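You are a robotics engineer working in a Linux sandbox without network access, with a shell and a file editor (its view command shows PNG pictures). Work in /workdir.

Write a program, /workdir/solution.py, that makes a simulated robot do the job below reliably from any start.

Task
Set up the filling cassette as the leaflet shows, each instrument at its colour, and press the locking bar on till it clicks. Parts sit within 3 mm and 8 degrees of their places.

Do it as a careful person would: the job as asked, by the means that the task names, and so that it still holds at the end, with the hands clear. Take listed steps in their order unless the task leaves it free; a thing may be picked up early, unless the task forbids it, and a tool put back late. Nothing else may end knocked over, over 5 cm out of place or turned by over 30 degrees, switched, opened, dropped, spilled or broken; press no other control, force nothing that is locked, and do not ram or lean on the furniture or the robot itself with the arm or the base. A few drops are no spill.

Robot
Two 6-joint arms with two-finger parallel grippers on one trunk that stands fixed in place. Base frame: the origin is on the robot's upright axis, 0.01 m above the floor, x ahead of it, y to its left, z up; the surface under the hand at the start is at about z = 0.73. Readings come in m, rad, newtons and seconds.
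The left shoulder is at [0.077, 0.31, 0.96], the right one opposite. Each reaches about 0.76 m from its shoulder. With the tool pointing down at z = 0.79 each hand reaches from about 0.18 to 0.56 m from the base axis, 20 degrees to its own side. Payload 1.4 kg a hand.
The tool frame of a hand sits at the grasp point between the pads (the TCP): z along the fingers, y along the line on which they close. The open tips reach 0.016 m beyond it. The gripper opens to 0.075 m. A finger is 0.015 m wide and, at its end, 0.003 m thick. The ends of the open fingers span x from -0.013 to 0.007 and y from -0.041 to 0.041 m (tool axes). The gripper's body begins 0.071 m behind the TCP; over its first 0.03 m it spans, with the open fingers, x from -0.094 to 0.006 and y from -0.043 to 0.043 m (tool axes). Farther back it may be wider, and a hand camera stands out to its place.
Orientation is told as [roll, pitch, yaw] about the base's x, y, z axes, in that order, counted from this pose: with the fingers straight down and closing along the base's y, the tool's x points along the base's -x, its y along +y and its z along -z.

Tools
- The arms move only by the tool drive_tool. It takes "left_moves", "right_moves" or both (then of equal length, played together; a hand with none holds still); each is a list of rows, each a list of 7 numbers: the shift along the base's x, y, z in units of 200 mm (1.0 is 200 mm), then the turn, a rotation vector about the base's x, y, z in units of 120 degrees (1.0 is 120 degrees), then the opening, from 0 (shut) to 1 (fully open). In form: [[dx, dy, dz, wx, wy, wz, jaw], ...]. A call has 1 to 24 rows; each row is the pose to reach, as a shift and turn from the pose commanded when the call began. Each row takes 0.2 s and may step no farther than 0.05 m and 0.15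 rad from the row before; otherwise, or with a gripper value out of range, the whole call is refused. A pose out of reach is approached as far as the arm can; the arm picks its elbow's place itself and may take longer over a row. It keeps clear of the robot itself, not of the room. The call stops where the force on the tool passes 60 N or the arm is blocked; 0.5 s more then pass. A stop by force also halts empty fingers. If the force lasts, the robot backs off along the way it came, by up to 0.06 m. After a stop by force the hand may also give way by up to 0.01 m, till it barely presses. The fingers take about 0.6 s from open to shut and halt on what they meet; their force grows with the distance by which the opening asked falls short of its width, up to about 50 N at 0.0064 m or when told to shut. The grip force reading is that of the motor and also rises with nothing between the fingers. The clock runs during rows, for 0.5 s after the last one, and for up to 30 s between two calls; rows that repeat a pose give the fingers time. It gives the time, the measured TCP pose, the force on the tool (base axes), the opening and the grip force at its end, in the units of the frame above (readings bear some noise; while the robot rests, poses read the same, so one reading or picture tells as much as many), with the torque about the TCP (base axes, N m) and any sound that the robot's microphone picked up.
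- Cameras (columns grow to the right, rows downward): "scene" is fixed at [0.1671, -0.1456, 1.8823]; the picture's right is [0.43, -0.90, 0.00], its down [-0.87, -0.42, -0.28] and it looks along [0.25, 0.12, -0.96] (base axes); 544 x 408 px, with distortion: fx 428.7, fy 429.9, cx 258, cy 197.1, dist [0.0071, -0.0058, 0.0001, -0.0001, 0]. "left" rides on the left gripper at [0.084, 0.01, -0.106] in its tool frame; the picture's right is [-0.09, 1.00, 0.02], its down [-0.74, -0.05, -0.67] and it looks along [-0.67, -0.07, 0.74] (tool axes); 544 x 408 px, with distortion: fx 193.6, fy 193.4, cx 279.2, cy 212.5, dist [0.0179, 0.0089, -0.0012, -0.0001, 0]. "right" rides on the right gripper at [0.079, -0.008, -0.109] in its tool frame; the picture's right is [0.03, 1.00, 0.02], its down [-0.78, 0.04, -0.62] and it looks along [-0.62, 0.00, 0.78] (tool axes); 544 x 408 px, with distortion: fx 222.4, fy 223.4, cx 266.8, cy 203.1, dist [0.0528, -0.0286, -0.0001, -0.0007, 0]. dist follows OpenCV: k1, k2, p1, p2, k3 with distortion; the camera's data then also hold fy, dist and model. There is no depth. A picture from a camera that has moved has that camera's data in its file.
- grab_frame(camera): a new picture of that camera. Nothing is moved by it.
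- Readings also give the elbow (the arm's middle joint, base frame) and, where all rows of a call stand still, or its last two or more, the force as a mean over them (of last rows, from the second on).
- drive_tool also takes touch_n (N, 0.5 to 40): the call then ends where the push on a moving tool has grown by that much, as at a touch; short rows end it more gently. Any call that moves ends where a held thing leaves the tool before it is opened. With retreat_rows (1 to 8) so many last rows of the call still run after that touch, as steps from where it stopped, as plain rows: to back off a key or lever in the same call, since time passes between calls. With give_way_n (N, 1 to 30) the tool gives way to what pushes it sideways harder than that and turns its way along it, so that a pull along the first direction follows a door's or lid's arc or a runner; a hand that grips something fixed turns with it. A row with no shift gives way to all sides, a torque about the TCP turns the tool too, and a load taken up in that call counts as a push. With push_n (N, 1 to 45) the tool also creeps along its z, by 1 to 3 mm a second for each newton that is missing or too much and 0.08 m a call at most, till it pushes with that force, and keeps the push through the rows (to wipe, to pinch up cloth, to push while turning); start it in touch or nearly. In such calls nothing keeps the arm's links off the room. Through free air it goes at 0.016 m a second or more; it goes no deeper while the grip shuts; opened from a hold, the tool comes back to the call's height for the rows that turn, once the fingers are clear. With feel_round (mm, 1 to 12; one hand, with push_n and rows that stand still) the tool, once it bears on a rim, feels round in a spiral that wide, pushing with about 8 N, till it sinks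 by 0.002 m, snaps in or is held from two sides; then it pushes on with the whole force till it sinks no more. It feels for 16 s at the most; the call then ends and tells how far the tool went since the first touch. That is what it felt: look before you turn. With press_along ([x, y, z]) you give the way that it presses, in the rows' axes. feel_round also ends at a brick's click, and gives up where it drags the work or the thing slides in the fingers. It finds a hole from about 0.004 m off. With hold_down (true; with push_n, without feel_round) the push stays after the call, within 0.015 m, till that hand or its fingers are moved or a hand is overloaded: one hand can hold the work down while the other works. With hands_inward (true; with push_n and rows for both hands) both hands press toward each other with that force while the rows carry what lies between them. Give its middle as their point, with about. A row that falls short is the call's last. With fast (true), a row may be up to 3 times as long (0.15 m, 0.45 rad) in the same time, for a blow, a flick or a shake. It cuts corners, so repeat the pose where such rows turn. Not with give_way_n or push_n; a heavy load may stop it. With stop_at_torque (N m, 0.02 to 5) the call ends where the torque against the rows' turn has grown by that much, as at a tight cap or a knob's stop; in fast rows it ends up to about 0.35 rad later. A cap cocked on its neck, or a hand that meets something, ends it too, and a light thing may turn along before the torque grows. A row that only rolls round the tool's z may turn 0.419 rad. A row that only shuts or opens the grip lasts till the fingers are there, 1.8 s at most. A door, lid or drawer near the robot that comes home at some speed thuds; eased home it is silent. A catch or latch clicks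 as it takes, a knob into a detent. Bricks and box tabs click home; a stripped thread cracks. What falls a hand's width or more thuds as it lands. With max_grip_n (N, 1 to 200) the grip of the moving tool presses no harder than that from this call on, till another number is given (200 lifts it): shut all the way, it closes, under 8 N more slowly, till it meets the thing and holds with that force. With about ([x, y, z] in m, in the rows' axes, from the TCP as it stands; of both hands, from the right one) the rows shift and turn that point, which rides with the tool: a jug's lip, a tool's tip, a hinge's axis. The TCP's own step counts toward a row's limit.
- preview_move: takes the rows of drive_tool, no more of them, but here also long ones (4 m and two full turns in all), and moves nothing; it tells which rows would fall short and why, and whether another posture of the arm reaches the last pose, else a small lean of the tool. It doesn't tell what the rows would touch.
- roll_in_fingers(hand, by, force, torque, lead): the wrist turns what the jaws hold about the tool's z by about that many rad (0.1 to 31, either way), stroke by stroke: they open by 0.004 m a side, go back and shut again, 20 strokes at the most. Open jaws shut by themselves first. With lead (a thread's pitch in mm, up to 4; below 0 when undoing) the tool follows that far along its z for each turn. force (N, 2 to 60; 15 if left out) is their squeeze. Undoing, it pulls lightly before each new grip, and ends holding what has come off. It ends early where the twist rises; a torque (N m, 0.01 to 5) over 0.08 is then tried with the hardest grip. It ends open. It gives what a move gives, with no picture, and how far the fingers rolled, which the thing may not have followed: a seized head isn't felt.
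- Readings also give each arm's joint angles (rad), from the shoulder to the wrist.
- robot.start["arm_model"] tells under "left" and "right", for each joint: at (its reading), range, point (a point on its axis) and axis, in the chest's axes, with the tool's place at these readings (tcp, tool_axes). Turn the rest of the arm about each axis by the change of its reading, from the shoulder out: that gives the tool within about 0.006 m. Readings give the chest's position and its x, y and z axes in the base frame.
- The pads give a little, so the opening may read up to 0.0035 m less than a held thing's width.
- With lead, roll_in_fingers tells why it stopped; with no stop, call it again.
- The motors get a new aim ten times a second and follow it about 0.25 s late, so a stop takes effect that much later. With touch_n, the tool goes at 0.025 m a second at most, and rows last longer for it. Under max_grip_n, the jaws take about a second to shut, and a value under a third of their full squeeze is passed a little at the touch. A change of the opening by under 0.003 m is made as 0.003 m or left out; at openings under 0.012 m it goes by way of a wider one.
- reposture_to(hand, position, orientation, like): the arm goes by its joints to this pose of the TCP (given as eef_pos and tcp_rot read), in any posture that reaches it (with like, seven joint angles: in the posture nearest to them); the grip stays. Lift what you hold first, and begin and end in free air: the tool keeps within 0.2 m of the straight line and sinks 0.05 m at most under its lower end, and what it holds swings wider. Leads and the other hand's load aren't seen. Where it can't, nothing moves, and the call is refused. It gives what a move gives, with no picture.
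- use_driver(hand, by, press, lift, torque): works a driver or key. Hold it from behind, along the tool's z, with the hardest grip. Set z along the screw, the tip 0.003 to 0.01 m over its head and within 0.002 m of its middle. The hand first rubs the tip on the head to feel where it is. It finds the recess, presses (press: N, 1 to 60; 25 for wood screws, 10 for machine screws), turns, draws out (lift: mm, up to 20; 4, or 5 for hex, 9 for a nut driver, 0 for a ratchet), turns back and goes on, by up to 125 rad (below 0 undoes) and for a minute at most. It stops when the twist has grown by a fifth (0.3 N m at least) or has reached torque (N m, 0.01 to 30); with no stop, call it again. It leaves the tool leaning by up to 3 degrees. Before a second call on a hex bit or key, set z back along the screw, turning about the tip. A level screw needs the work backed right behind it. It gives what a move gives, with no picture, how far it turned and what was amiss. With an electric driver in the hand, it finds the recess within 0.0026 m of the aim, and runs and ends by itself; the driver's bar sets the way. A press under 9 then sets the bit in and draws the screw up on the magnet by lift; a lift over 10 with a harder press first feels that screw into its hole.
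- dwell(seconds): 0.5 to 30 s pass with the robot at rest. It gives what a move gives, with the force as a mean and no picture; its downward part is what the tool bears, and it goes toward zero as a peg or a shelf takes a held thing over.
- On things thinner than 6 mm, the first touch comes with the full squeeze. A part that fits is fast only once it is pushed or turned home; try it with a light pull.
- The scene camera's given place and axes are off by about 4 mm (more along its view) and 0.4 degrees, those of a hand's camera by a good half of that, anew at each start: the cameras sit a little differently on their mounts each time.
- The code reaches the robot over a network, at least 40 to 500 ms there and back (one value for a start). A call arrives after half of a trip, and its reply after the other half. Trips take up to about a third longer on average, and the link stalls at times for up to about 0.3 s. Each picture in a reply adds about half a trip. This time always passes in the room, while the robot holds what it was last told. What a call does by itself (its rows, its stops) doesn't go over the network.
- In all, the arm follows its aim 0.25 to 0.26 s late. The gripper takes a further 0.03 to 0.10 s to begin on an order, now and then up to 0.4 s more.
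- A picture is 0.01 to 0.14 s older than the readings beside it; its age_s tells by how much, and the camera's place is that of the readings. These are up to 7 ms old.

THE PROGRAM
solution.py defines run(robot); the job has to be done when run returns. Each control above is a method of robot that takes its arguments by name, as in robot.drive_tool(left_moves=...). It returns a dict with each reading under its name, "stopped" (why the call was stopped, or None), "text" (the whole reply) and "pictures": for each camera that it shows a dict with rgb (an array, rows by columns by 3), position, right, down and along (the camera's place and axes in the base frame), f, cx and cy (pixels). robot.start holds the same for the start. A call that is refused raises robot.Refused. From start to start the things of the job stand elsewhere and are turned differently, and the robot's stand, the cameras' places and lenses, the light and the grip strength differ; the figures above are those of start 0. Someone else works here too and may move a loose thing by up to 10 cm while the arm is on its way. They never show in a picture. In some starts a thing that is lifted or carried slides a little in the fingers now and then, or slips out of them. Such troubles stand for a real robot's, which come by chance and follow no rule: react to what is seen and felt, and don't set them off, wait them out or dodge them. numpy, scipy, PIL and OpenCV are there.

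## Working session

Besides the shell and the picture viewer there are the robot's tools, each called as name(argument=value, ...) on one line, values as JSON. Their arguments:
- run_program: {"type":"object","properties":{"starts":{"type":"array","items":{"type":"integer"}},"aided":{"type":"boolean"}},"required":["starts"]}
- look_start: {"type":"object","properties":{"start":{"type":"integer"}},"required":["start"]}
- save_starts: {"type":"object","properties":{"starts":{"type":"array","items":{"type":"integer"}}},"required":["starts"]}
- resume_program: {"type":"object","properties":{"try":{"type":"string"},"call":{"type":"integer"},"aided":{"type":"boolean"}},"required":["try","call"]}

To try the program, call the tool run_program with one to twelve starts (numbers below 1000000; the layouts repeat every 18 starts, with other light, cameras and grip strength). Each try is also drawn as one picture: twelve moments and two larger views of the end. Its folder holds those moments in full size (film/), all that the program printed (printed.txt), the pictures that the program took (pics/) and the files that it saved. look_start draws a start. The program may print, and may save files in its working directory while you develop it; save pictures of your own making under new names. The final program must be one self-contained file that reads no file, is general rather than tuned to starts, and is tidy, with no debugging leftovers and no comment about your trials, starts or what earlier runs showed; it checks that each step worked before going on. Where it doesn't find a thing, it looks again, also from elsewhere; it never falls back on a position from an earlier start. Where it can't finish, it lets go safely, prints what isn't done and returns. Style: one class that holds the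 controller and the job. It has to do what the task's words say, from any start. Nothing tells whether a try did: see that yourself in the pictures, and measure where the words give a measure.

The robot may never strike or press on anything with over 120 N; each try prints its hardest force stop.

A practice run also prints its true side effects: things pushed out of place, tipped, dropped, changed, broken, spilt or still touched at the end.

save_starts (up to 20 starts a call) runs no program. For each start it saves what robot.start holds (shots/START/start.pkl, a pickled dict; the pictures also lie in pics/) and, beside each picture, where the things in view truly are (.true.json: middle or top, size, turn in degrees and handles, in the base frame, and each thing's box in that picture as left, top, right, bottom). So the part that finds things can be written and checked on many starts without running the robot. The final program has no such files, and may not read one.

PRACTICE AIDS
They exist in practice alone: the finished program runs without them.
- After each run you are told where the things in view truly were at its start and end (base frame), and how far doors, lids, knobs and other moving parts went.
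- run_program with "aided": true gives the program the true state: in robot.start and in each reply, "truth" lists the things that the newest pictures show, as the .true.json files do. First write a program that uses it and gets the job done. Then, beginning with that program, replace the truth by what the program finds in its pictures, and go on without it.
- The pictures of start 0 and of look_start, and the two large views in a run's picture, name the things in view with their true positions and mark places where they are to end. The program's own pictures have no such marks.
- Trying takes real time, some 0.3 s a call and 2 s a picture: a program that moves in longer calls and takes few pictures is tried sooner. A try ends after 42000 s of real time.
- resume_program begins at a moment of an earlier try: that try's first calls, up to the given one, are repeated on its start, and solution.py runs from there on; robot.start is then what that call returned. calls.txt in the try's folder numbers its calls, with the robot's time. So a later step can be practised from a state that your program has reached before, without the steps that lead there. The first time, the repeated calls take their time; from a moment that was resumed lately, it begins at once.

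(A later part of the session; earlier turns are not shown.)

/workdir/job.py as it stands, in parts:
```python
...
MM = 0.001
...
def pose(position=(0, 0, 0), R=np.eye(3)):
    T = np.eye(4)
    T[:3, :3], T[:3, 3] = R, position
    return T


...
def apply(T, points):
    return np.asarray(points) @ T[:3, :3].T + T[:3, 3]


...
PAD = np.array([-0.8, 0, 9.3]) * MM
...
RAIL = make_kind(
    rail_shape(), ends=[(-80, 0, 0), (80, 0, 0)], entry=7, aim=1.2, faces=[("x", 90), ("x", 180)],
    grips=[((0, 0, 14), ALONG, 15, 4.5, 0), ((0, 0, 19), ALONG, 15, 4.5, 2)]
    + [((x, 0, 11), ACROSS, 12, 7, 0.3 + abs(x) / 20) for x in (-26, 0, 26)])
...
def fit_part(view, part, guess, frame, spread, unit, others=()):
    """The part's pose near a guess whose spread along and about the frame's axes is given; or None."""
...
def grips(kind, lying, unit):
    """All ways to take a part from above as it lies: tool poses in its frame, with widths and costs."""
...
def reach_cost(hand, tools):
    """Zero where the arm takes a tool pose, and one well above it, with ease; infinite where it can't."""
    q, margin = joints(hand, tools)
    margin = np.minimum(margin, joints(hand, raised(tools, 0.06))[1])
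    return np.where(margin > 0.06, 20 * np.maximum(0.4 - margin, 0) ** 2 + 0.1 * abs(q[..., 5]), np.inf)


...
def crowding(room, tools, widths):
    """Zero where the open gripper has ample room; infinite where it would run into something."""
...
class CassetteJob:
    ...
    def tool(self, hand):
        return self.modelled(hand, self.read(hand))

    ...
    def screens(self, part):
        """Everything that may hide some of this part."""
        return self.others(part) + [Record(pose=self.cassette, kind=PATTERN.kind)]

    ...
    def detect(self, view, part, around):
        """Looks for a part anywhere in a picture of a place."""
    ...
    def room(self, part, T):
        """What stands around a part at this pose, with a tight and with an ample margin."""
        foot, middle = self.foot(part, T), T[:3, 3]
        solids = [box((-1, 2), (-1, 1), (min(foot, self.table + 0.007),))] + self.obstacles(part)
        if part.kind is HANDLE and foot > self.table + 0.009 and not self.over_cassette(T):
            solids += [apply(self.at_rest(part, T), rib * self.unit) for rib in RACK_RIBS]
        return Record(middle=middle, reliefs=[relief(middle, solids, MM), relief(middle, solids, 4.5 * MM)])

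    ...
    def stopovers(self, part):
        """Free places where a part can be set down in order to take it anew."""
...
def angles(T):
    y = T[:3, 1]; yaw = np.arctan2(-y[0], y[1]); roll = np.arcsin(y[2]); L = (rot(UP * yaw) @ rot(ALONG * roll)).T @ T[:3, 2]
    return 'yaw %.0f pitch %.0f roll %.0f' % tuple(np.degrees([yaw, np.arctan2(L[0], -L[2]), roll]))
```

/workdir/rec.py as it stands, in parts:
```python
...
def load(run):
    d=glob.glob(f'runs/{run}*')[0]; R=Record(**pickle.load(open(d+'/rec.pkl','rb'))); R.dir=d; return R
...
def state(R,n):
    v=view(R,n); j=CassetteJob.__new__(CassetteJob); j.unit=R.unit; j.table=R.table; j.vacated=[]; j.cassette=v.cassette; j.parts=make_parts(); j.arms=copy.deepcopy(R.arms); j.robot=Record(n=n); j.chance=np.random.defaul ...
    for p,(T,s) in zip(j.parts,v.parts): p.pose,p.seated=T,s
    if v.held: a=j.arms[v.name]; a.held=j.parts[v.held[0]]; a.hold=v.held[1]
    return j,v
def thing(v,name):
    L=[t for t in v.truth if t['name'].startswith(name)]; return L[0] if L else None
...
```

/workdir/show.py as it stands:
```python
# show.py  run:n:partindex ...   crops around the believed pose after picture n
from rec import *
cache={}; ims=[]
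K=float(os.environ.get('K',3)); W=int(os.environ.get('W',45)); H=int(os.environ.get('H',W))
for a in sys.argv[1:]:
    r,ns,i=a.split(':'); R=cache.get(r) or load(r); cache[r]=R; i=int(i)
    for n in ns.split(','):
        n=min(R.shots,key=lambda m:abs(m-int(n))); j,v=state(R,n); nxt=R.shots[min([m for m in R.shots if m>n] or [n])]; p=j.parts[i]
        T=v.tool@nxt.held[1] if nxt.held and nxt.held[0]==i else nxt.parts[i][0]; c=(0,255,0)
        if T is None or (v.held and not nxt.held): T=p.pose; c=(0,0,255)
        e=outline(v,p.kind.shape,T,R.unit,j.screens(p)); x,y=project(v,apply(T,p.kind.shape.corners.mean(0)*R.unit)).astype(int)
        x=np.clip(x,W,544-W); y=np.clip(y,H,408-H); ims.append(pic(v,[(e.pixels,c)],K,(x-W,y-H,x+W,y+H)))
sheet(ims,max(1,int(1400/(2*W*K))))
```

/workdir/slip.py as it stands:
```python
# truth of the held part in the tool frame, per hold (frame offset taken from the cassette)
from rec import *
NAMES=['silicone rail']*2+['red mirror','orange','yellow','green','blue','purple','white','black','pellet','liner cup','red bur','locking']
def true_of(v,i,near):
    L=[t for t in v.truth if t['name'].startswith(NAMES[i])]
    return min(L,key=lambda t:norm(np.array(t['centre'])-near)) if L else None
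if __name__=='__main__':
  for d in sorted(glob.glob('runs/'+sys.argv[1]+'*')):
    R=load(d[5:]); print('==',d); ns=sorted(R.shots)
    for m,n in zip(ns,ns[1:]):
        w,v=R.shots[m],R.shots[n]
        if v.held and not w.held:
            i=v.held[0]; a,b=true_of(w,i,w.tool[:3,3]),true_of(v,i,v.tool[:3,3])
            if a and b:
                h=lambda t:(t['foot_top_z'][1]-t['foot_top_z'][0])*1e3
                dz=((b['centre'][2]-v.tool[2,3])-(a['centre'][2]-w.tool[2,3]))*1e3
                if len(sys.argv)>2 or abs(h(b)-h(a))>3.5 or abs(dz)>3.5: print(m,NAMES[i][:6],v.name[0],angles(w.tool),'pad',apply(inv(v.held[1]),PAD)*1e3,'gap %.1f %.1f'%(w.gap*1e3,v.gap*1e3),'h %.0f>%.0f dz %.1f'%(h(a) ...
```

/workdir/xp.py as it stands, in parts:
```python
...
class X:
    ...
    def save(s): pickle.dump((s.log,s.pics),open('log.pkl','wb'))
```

```bash
cd /workdir && cat > e7.py <<'E'
from rec import *
for r,n,i in (('011_start5',809,13),('011_start10',875,10)):
    R=load(r); S=sorted(R.shots); j,v=state(R,n); p=j.parts[i]; p.last=np.eye(4); t=thing(v,'locking' if i==13 else 'pellet'); print(t)
    j.detect(v,p,np.array(t['centre'][:2])); j.vacated=[(RAIL,T) for T in R.vacated[:2]]
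    sp=j.stopovers(p); print(len(sp)); tools,widths,costs=grips(p.kind,p.pose,j.unit); st=p.pose@tools
    cr=crowding(j.room(p,p.pose),st,widths); rc=reach_cost('right',st)
    for k in range(len(tools)):
        if np.isfinite(rc[k]) and k%3==0: print(angles(st[k]),'w%.0f'%(widths[k]*1e3),'%.1f %.1f %.1f'%(costs[k],rc[k],cr[k]),end=' | ')
E
python3 e7.py | cut -c1-2500
```

```text
{'name': 'locking bar', 'centre': [0.465, -0.305, 0.757], 'size': [0.242, 0.017, 0.021], 'yaw': 92.0, 'tilt': 90, 'foot_top_z': [0.749, 0.765]}
    fit 809 locking bar [  1.1   1.    6.8  -6.9   4.6 -22.9] sh 1.00 e 0.27 t 0.34 f 0.78 NO
    fit 809 locking bar [ -0.5   0.4   3.5 -48.9 534.6 -45.4] sh 1.00 e 0.50 t 0.63 f 0.86 
    fit 809 locking bar [  2.5   0.7   0.3 -12.3   3.8  64. ] sh 0.95 e 0.23 t 0.18 f 0.54 NO
    fit 809 locking bar [  -1.9    6.    -2.2 -242.2    5.9   32.3] sh 1.00 e 0.23 t 0.15 f 0.55 NO
    fit 809 locking bar [ 1.7 -5.5  0.5 -0.5 -1.9  5.7] sh 0.86 e 0.14 t 0.15 f 0.41 NO
    fit 809 locking bar [  3.   -4.9   2.1 -50.9 -65.2  16. ] sh 0.85 e 0.14 t 0.12 f 0.42 NO
    fit 809 locking bar [  8.5  -0.6  -2.1   3.3   0.6 -70. ] sh 0.84 e 0.18 t 0.16 f 0.42 NO
    fit 809 locking bar [  7.1  -3.2   3.4 146.3  94.4 -27.7] sh 0.94 e 0.23 t 0.13 f 0.40 NO
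    fit 809 locking bar [  2.7   3.2  -0.8  -2.2  -1.1 -21. ] sh 1.00 e 0.63 t 0.73 f 0.87 
    fit 809 locking bar [  2.7   3.3  -0.7  -3.8  -2.2 -21.9] sh 1.00 e 0.63 t 0.73 f 0.87 
    fit 809 locking bar [ -1.4  11.   -0.1   1.8  -3.2 -17.9] sh 0.83 e 0.19 t 0.14 f 0.42 NO
    fit 809 locking bar [  4.2  -1.    5.3 200.9  42.5 -57.1] sh 0.98 e 0.40 t 0.30 f 0.46 
    fit 809 locking bar [  6.2   1.    0.9  -6.2  -1.2 186.6] sh 1.00 e 0.38 t 0.38 f 0.49 
    fit 809 locking bar [   4.8   -3.2    3.4 -129.1    8.   113.8] sh 0.94 e 0.38 t 0.37 f 0.44 
    fit 809 locking bar [ -7.5   2.6  -1.4   1.3  -0.2 -18.8] sh 1.00 e 0.54 t 0.54 f 0.81 
    fit 809 locking bar [-7.3  1.7 -1.7 17.2  1.7 -9.5] sh 1.00 e 0.54 t 0.53 f 0.81 
    fit 809 locking bar [ -2.    9.   -5.4   2.8  -2.4 -61.2] sh 0.89 e 0.19 t 0.10 f 0.45 NO
    fit 809 locking bar [ -8.1  -0.    7.1 195.   29.  -49.1] sh 0.97 e 0.33 t 0.25 f 0.43 NO
    fit 809 locking bar [-2.1  4.  -0.6 -1.9  1.8 67.4] sh 1.00 e 0.10 t 0.05 f 0.40 NO
    fit 809 locking bar [  -4.     3.3    0.2 -174.6   27.2   82.8] sh 0.96 e 0.30 t 0.26 f 0.43 NO
  found 809 locking bar [ 445.9 -310.3  754.1] [-0.  1.  0.]
3
yaw 2 pitch 0 roll -0 w41 inf 0.0 0.0 | yaw 2 pitch 15 roll -0 w41 inf 0.0 0.0 | yaw 2 pitch 30 roll -0 w41 inf 0.0 0.0 | yaw 2 pitch 45 roll -0 w41 inf 0.0 0.0 | yaw 2 pitch -10 roll -0 w41 2.0 0.7 0.0 | yaw 2 pitch 5 roll -0 w41 2.0 0.0 0.0 | yaw 2 pitch 20 roll -0 w41 2.0 0.0 0.0 | yaw 2 pitch 35 roll -0 w41 inf 0.0 0.0 | {'name': 'pellet holder', 'centre': [0.577, -0.528, 0.756], 'size': [0.024, 0.024, 0.035], 'yaw': -3.0, 'tilt': 90, 'foot_top_z': [0.741, 0.77]}
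    fit 875 pellet holder [ 1.3  1.7 -1.3 -0.4  0.  -0. ] sh 0.97 e 0.33 t 0.16 f 0.16 NO
    fit 875 pellet holder [  1.8   0.6  -1.9 -46.8  10.3   0. ] sh 0.97 e 0.33 t 0.15 f 0.16 NO
    fit 875 pellet holder [-0.1  3.9  0.  -0.6 -0.3 -0. ] sh 1.00 e 0.40 t 0.04 f 0.24 NO
    fit 875 pellet holder [  6.2   5.1  17.9  65.6 -87.9  -0. ] sh 1.00 e 0.46 t 0.11 f 0.39 
    fit 875 pellet holder [-1.  14.6 -0.6 -0.9  0.4  0. ] sh 0.98 e 0.33 t 0.14 f 0.16 NO
    fit 875 pellet holder [   2.6   -7.     1.3 -132.3 -118.8    0. ] sh 1.00 e 0.37 t -0.00 f 0.17 NO
    fit 875 pellet holder [-7.8  6.  -6.2 -0.9 -0.1 -0. ] sh 0.98 e 0.35 t 0.16 f 0.16 NO
    fit 875 pellet holder [ 10.1 -12.6  15.9 126.2 -94.4  -0. ] sh 1.00 e 0.47 t 0.15 f 0.40 
    fit 875 pellet holder [14.7 -5.  10.7 -0.1 -0.8 41.9] sh 1.00 e 0.70 t 0.39 f 0.46 
    fit 875 pellet holder [  5.   -5.7  16.6 -11.2  31.4  23.4] sh 1.00 e 0.68 t 0.31 f 0.45 
    fit 875 pellet holder [ 19.1   2.5  10.9   1.3  -1.  253.7] sh 1.00 e 0.49 t 0.46 f 0.45 
    fit 875 pellet holder [  8.9   2.5  17.4 -13.6  37.9 244.6] sh 1.00 e 0.64 t 0.29 f 0.45 
    fit 875 pellet holder [   3.2    1.9    2.6   -0.3    0.5 -138.2] sh 0.97 e 0.20 t 0.08 f 0.21 NO
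    fit 875 pellet holder [   9.2  -12.5   22.4 -130.2  293.   106.8] sh 1.00 e 0.49 t 0.19 f 0.44 
    fit 875 pellet holder [ 7.2  3.6  5.4 -0.1  2.4 83.4] sh 0.92 e 0.18 t 0.04 f 0.23 NO
    fit 875 pellet holder [  7.   -0.8  27.3   6.5 193.4  70.6] sh 0.79 e 0.56 t 0.28 f 0.43 
    fit 875 pellet holder [  12.4   -3.7    9.7    0.8   -0.8 -121.3] sh 1.00 e 0.52 t 0.39 f 0.45 
    fit 875 pellet holder [ 5.5 -5.8 17.   5.3 38.3 29. ] sh 1.00 e 0.69 t 0.33 f 0.45 
    fit 875 pellet holder [ 12.4   5.9   9.9  -1.3  -0.4 103.2] sh 1.00 e 0.54 t 0.37 f 0.44 
    fit 875 pellet holder [  2.7   3.6  15.5  10.3  40.7 296.6] sh 1.00 e 0.68 t 0.28 f 0.45 
    fit 875 pellet holder [ 4.2  2.7  3.7 -0.2  0.2 -3.2] sh 0.95 e 0.17 t 0.02 f 0.21 NO
    fit 875 pellet holder [  6.   -9.   11.9 -99.6 231.4 159.9] sh 1.00 e 0.42 t 0.19 f 0.44 
    fit 875 pellet holder [  6.3   5.6   6.    0.2   1.1 -20.5] sh 0.95 e 0.17 t 0.02 f 0.22 NO
    fit 875 pellet holder [  7.3   1.6  20.8  -1.8 150.8  70.5] sh 0.84 e 0.42 t 0.25 f 0.42 
    fit 875 pellet holder [ 0.7  6.2  1.5 -1.   0.   0. ] sh 1.00 e 0.30 t 0.05 f 0.24 NO
    fit 875 pellet holder [  6.3   5.   19.2  61.4 -46.6   0. ] sh 1.00 e 0.53 t 0.18 f 0.39 
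    fit 875 pellet holder [ 1.6 -0.2 -1.5 -0.1 -0.5  0. ] sh 0.98 e 0.32 t 0.09 f 0.16 NO
    fit 875 pellet holder [  2.3   0.1  -1.8   3.3 -38.    0. ] sh 0.98 e 0.35 t 0.12 f 0.16 NO
    fit 875 pellet holder [-7.9  2.7 -5.7 -0.2 -0.8  0. ] sh 0.99 e 0.37 t 0.10 f 0.16 NO
    fit 875 pellet holder [  7.2 -19.4  17.4  64.2 -37.6  -0. ] sh 1.00 e 0.56 t 0.22 f 0.40 
    fit 875 pellet holder [ 0.7  6.2  1.5 -1.1  0.1  0. ] sh 1.00 e 0.31 t 0.06 f 0.24 NO
    fit 875 pellet holder [  6.3   5.1  19.2  63.4 -43.1   0. ] sh 1.00 e 0.54 t 0.18 f 0.39 
    fit 875 pellet holder [ 1.4 -0.2 -1.3 -0.1 -0.6  0. ] sh 0.98 e 0.32 t 0.09 f 0.16 NO
    fit 875 pellet holder [  2.5   0.1  -1.9   2.2 -33.7   0. ] sh 0.98 e 0.35 t 0.12 f 0.17 NO
    fit 875 pellet holder [-7.9  2.8 -5.7 -0.2 -0.8  0. ] sh 0.99 e 0.37 t 0.10 f 0.16 NO
    fit 875 pellet holder [ 5.9  5.8 19.  17.  -4.5 -0. ] sh 0.68 e 0.54 t 0.20 f 0.38 
  found 875 pellet holder [ 742.7 -372.1  766.9] [0. 1. 0.]
3
```

```bash
cd /workdir && cat > e8.py <<'E'
# in-hand fits from the anchor: how often would a loose fit win although nothing slid
from slip import *
from multiprocessing import Pool
def fh(j,v,p,hold,slide):
    f=fit_part(v,p,v.tool@hold,v.tool@pose(PAD),[slide,.3*min(slide,.002),slide,.01,25*slide,.01],j.unit,j.screens(p))
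    if f: f.hold=inv(v.tool)@f.pose
    return f
def work(d):
    R=load(d[5:]); ns=sorted(R.shots); S=[R.shots[n] for n in ns]; out=[]
    for k in range(1,len(S)-3):
        if S[k].held and not S[k-1].held:
            i=S[k].held[0]; j,v=state(R,ns[k-1]); p=j.parts[i]; f0=fh(j,v,p,S[k].held[1],.003 if i<2 else .001); e=k
            if not f0: continue
            while S[e].held and e<k+5:
                j,v=state(R,ns[e]); p=j.parts[i]; F=[fh(j,v,p,f0.hold,s) for s in (.0005,.003,.009)]; e+=1
                if all(F): out.append([int(d.split('start')[1]),v.n,i,f0.edge,f0.tint]+[x for f in F for x in (f.edge,f.tint,f.fill,1e3*norm(apply(f.hold,p.kind.ends*MM)-apply(f0.hold,p.kind.ends*MM),axis=1).max())])
    return out
if __name__=='__main__':
    A=np.array(sum(Pool(2).map(work,sorted(glob.glob('runs/'+sys.argv[1]+'*'))),[])); np.save('e8.npy',A); np.set_printoptions(precision=2)
    for i in range(14):
        B=A[A[:,2]==i]
        if len(B): print(NAMES[i][:6],len(B),'tight move med/max %.1f %.1f'%(np.median(B[:,8]),B[:,8].max()),'edge',np.percentile(B[:,5],[0,50]),'edge0',np.percentile(B[:,3],[0,50]))
    for a in A:
        if max((a[9]-a[5])*(a[12]>1.5),(a[13]-a[5])*(a[16]>1.5))>.04: print(a[:3].astype(int),a[3:5],a[5:9],a[9:13],a[13:])
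E
time python3 e8.py 011
```

```text
silico 13 tight move med/max 0.2 0.3 edge [0.51 0.65] edge0 [0.55 0.72]
silico 11 tight move med/max 0.2 0.5 edge [0.52 0.69] edge0 [0.58 0.75]
red mi 22 tight move med/max 0.3 0.5 edge [0.28 0.58] edge0 [0.37 0.6 ]
orange 19 tight move med/max 0.2 0.3 edge [0.32 0.62] edge0 [0.34 0.63]
yellow 18 tight move med/max 0.2 0.5 edge [0.4  0.71] edge0 [0.44 0.69]
green 18 tight move med/max 0.3 0.5 edge [0.29 0.48] edge0 [0.29 0.44]
blue 14 tight move med/max 0.2 0.6 edge [0.33 0.46] edge0 [0.34 0.44]
purple 14 tight move med/max 0.3 0.4 edge [0.35 0.46] edge0 [0.31 0.35]
white 17 tight move med/max 0.2 0.5 edge [0.38 0.77] edge0 [0.46 0.74]
black 22 tight move med/max 0.3 0.6 edge [0.3  0.43] edge0 [0.37 0.47]
pellet 19 tight move med/max 0.2 0.5 edge [0.51 0.56] edge0 [0.46 0.5 ]
liner  12 tight move med/max 0.1 0.2 edge [0.53 0.61] edge0 [0.56 0.66]
red bu 29 tight move med/max 0.2 0.7 edge [0.45 0.6 ] edge0 [0.68 0.84]
lockin 10 tight move med/max 0.1 0.2 edge [0.76 0.79] edge0 [0.73 0.73]
[ 10 233   3] [0.55 0.28] [0.62 0.37 0.91 0.19] [0.63 0.38 0.92 0.57] [0.68 0.41 0.9  4.23]
[ 10 260   3] [0.63 0.37] [0.55 0.37 0.92 0.26] [0.64 0.48 0.9  4.53] [0.62 0.49 0.89 5.33]
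[ 10 263   3] [0.63 0.37] [0.63 0.38 0.92 0.12] [0.69 0.45 0.9  2.07] [0.68 0.47 0.89 4.73]
[ 10 265   3] [0.63 0.37] [0.62 0.37 0.92 0.16] [0.68 0.46 0.9  2.99] [0.68 0.49 0.89 5.42]
[ 10 267   3] [0.63 0.37] [0.61 0.38 0.91 0.35] [0.67 0.48 0.89 4.05] [0.69 0.47 0.88 4.3 ]
[ 10 300   4] [0.69 0.49] [0.67 0.44 0.86 0.23] [0.71 0.5  0.86 1.18] [0.73 0.48 0.86 2.37]
[ 10 503   9] [0.47 0.14] [0.43 0.14 0.25 0.34] [0.47 0.18 0.25 1.57] [ 0.51  0.12  0.28 10.52]
[  10 1089   11] [0.76 0.05] [0.63 0.29 0.94 0.07] [0.66 0.25 0.93 3.03] [0.68 0.24 0.93 3.84]
[  5 126   2] [0.61 0.55] [0.63 0.62 0.88 0.38] [0.59 0.6  0.86 2.49] [0.68 0.6  0.89 7.32]
[  5 172   4] [0.72 0.34] [0.7  0.41 0.93 0.47] [0.77 0.4  0.92 2.59] [0.76 0.4  0.92 2.9 ]
[  5 175   4] [0.72 0.34] [0.78 0.38 0.95 0.35] [0.83 0.39 0.95 2.28] [0.82 0.39 0.94 2.5 ]
[  5 242   7] [0.35 0.34] [0.48 0.33 0.86 0.28] [0.53 0.39 0.85 2.21] [0.54 0.39 0.85 2.71]
[  5 244   7] [0.35 0.34] [0.49 0.34 0.86 0.25] [0.55 0.42 0.84 2.79] [0.55 0.42 0.84 3.11]
[  5 297   9] [0.6 0.3] [0.62 0.27 0.49 0.3 ] [0.64 0.29 0.49 2.37] [0.68 0.32 0.5  3.95]
[  5 303   9] [0.6 0.3] [0.5  0.29 0.41 0.33] [0.58 0.22 0.41 5.2 ] [0.59 0.22 0.41 5.85]
[  5 414  12] [0.68 0.42] [0.62 0.58 0.93 0.08] [0.7  0.54 0.93 3.31] [0.66 0.59 0.93 0.77]
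[  5 416  12] [0.68 0.42] [0.54 0.62 0.93 0.15] [0.65 0.56 0.92 3.12] [0.71 0.56 0.92 3.52]
[  5 579  12] [0.87 0.73] [0.52 0.67 0.93 0.14] [0.65 0.58 0.92 2.01] [0.64 0.57 0.92 2.43]
[  5 585  12] [0.87 0.73] [0.54 0.69 0.93 0.14] [0.63 0.64 0.93 1.61] [0.67 0.57 0.92 2.45]
[  5 587  12] [0.87 0.73] [0.61 0.75 0.93 0.09] [0.78 0.73 0.93 1.48] [0.81 0.7  0.94 1.99]
[  5 589  12] [0.87 0.73] [0.51 0.67 0.93 0.18] [0.62 0.64 0.93 1.3 ] [0.6  0.61 0.91 2.18]
[  5 685  12] [0.84 0.78] [0.6  0.86 0.94 0.17] [0.77 0.72 0.92 1.77] [0.76 0.78 0.93 2.04]
[  9 118   2] [0.37 0.35] [0.28 0.36 0.92 0.52] [0.36 0.35 0.91 5.29] [ 0.49  0.3   0.88 11.12]
[  9 162   3] [0.34 0.26] [0.33 0.3  0.91 0.2 ] [0.39 0.29 0.9  3.48] [0.4  0.27 0.89 5.18]
[  9 164   3] [0.34 0.26] [0.33 0.3  0.91 0.24] [0.38 0.3  0.89 2.71] [0.38 0.29 0.89 3.73]
[  9 184   4] [0.44 0.35] [0.4  0.36 0.89 0.14] [0.52 0.38 0.87 4.79] [0.52 0.37 0.86 5.04]
[  9 186   4] [0.44 0.35] [0.47 0.38 0.9  0.19] [0.53 0.38 0.89 2.07] [0.56 0.38 0.89 2.64]
[  9 188   4] [0.44 0.35] [0.47 0.33 0.9  0.21] [0.51 0.33 0.89 2.  ] [0.54 0.34 0.89 2.53]
[  9 208   5] [0.29 0.27] [0.3  0.27 0.83 0.45] [0.34 0.25 0.82 2.72] [0.39 0.26 0.81 5.76]
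[  9 283   6] [0.34 0.21] [0.35 0.14 0.69 0.34] [0.43 0.17 0.68 2.8 ] [0.43 0.18 0.68 4.21]
[  9 326   7] [0.53 0.4 ] [0.53 0.48 0.84 0.14] [0.56 0.44 0.82 2.66] [0.59 0.4  0.81 4.49]
[  9 331   7] [0.53 0.4 ] [0.57 0.46 0.84 0.28] [0.63 0.43 0.82 2.54] [0.66 0.39 0.81 4.52]
[  9 333   7] [0.53 0.4 ] [0.57 0.41 0.83 0.15] [0.6  0.38 0.81 1.6 ] [0.61 0.36 0.81 2.9 ]
[  9 389   9] [0.54 0.24] [ 0.38 -0.    0.37  0.57] [0.54 0.1  0.41 4.72] [ 0.69  0.08  0.45 10.05]
[  9 392   9] [0.54 0.24] [0.41 0.13 0.27 0.41] [0.59 0.1  0.28 3.5 ] [ 0.66  0.11  0.29 10.64]
[  9 441   9] [0.39 0.16] [0.35 0.17 0.6  0.55] [ 0.41  0.25  0.69 13.77] [ 0.44  0.26  0.7  15.11]
[  9 445   9] [0.39 0.16] [0.31 0.14 0.42 0.41] [0.32 0.15 0.43 2.49] [ 0.44  0.17  0.36 16.96]
[  9 468   9] [0.37 0.17] [0.39 0.17 0.61 0.29] [0.39 0.17 0.62 1.74] [0.48 0.2  0.62 8.88]
[  9 471   9] [0.37 0.17] [0.33 0.13 0.42 0.13] [0.35 0.12 0.43 2.89] [ 0.49  0.31  0.53 22.56]
[  9 494   9] [0.39 0.18] [0.34 0.15 0.61 0.51] [0.41 0.39 0.68 6.27] [0.41 0.33 0.69 8.79]
[  9 519   9] [0.38 0.15] [0.44 0.18 0.62 0.39] [ 0.55  0.26  0.61 11.4 ] [ 0.56  0.27  0.61 11.44]
[  9 524   9] [0.38 0.15] [0.34 0.11 0.55 0.2 ] [ 0.45  0.2   0.54 13.23] [ 0.44  0.2   0.54 13.81]
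[  9 526   9] [0.38 0.15] [0.3  0.08 0.54 0.28] [ 0.45  0.17  0.53 13.28] [ 0.44  0.17  0.53 13.8 ]
[  9 544   9] [0.55 0.11] [0.61 0.37 0.5  0.32] [0.65 0.27 0.51 3.72] [0.65 0.26 0.51 3.96]
[  9 548   9] [0.55 0.11] [0.44 0.18 0.29 0.06] [0.48 0.16 0.29 1.96] [0.55 0.14 0.29 5.91]
[  9 577  10] [0.5  0.32] [0.55 0.08 0.13 0.5 ] [0.67 0.13 0.14 2.41] [ 0.2   0.02  0.18 20.29]
[  9 581  10] [0.5  0.32] [0.56 0.04 0.13 0.48] [0.67 0.08 0.14 2.07] [ 0.44  0.03  0.14 28.95]
[  9 852  12] [0.76 0.65] [0.45 0.59 0.9  0.18] [0.69 0.51 0.89 1.43] [0.69 0.51 0.89 2.23]
[  9 859  12] [0.76 0.65] [0.53 0.66 0.91 0.15] [0.74 0.65 0.91 1.77] [0.77 0.67 0.91 2.13]
[  9 862  12] [0.76 0.65] [0.49 0.5  0.9  0.72] [0.71 0.48 0.89 1.56] [0.74 0.42 0.89 1.75]
[  9 867  12] [0.76 0.65] [0.6  0.6  0.9  0.19] [0.8  0.61 0.9  2.56] [0.82 0.67 0.9  3.07]
[  9 919  11] [0.59 0.13] [0.61 0.08 0.9  0.18] [0.67 0.09 0.88 3.42] [0.68 0.07 0.87 3.69]
real	0m59.064s
user	1m54.448s
sys	0m2.461s
```

```bash
cd /workdir && grep -h -B3 -A3 "pressed" runs/011_start9/log.txt | cut -c1-330; python3 -c "
from rec import *
R=load('011_start9')
for n in range(1070,1085):
    name,k,rep=R.calls[n-1]
    if name=='drive_tool': print(n,{a:b for a,b in k.items() if 'moves' not in a},'t %.1f'%rep['clock'],np.array(rep['right_eef_pos'])*1e3,rep['right_contact_force'],rep.get('heard'))
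    else: v=R.shots[n]; print(n,thing(v,'lock')['centre'],thing(v,'lock')['foot_top_z'],thing(v,'fill')['centre'])
print(R.calls[1077][2]['text'][:300])
"; K=2.5 W=130 H=60 python3 show.py 011_start9:1071,1075,1077,1079:13
```

```text
    cassette [-0.2  0.1 -0.4 -0.5  0.6  0.3]
   error 1071 [-0.3  0.1  1.4 -4.6  0.3 -2.7]
   down 0.5 1.4 [-1.7, -0.6, 4.5]
   pressed 8 : [0.271, -0.2091, 1.12]|right joints allow a turn about the tool's z of: [1.396, -2.618]|chest position: [-0.0002, 0.0002, 0.96]|chest axes: [[1.0, 0.0, 0.0002], [0.0, 1.0, 0.0], [-0.0002, 0.0, 1.0]] [1.9, 1.4, 9.6] [-0.2  0.2 -0.6 -0.  -0.  -0. ]
   pressed 18 1, -0.2091, 1.12]|right joints allow a turn about the tool's z of: [1.396, -2.618]|chest position: [-0.0004, 0.0003, 0.96]|chest axes: [[1.0, 0.0, 0.0003], [0.0, 1.0, -0.0001], [-0.0003, 0.0001, 1.0]] [2.1, 2.0, 18.3] [-0.5  0.2 -2.2 -0.  -0.  -0. ]
   pressed 30 , -0.209, 1.1191]|right joints allow a turn about the tool's z of: [1.396, -2.618]|chest position: [-0.0006, 0.0003, 0.96]|chest axes: [[1.0, 0.0, 0.0005], [0.0, 1.0, -0.0001], [-0.0005, 0.0001, 1.0]] [-0.6, 0.2, 29.1] [-2.6 -1.3 -6.2 -3.7  6.5  2. ]
  SOUND 1078 heard snap
   pressed 45  1.1161]|right joints allow a turn about the tool's z of: [1.396, -2.618]|chest position: [-0.0005, 0.0, 0.96]|chest axes: [[1.0, 0.0, 0.0008], [0.0, 1.0, -0.0001], [-0.0008, 0.0001, 1.0]]|heard: snap [-1.7, -1.0, 45.7] [ -5.   -2.3 -13.9  -8.5  18.1   2.6]
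   after [-2.1, 0.0, 45.4] [ -4.9  -2.3 -13.9  -8.5  18.1   2.6]
   clear [  2.4   2.  -34.2   5.2 -14.6  -0.3]
    cassette [-0.1 -2.5 -1.  -5.3  3.5 -1.8]
1070 {} t 1662.9 [ 493.8 -107.5  790.1] [-1.7, -0.6, 4.5] None
1071 [0.494, -0.111, 0.773] [0.763, 0.783] [0.492, -0.134, 0.753]
1072 {'push_n': 8, 'press_along': [0, 0, -1]} t 1666.2 [ 493.6 -107.3  789.5] [1.9, 1.4, 9.6] None
1073 [0.494, -0.11, 0.773] [0.763, 0.782] [0.492, -0.134, 0.753]
1074 {'push_n': 18, 'press_along': [0, 0, -1]} t 1669.1 [ 493.3 -107.3  787.9] [2.1, 2.0, 18.3] None
1075 [0.494, -0.11, 0.773] [0.763, 0.782] [0.492, -0.134, 0.753]
1076 {'push_n': 30, 'press_along': [0, 0, -1]} t 1672.2 [ 491.2 -108.8  783.8] [-0.6, 0.2, 29.1] None
1077 [0.495, -0.11, 0.773] [0.763, 0.782] [0.492, -0.134, 0.753]
1078 {'push_n': 45, 'press_along': [0, 0, -1]} t 1675.1 [ 488.7 -109.9  775.9] [-1.7, -1.0, 45.7] snap
1079 [0.494, -0.111, 0.772] [0.762, 0.781] [0.492, -0.134, 0.753]
1080 {} t 1676.8 [ 488.8 -109.9  775.9] [-2.1, 0.0, 45.4] None
1081 {} t 1678.2 [ 489.5 -108.1  775.5] [-7.8, -0.6, 43.1] None
1082 {} t 1679.9 [ 491.6 -107.5  781.9] [-3.8, 0.3, 29.3] None
1083 {} t 1681.4 [ 494.  -105.5  787.9] [3.4, 2.4, 7.3] None
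1084 {} t 1682.8 [496.  -93.7 789.8] [1.5, 5.1, 9.8] None
clock: 1675.1
left_eef_pos: [0.2443, 0.4845, 0.9578]
left_tcp_rot: [0.023, -0.026, 0.017]
left_contact_force: [-1.0, -0.6, 0.4]
left_mean force: [-0.38, -0.09, -0.05]
left_torque: [-0.03, 0.0, 0.04]
left_finger_gap: 0.0158
left_grip_force: 0.1
left_joint angles: [-0.681, 0.056, 0.0, 1.852, 1.199, 1.
```

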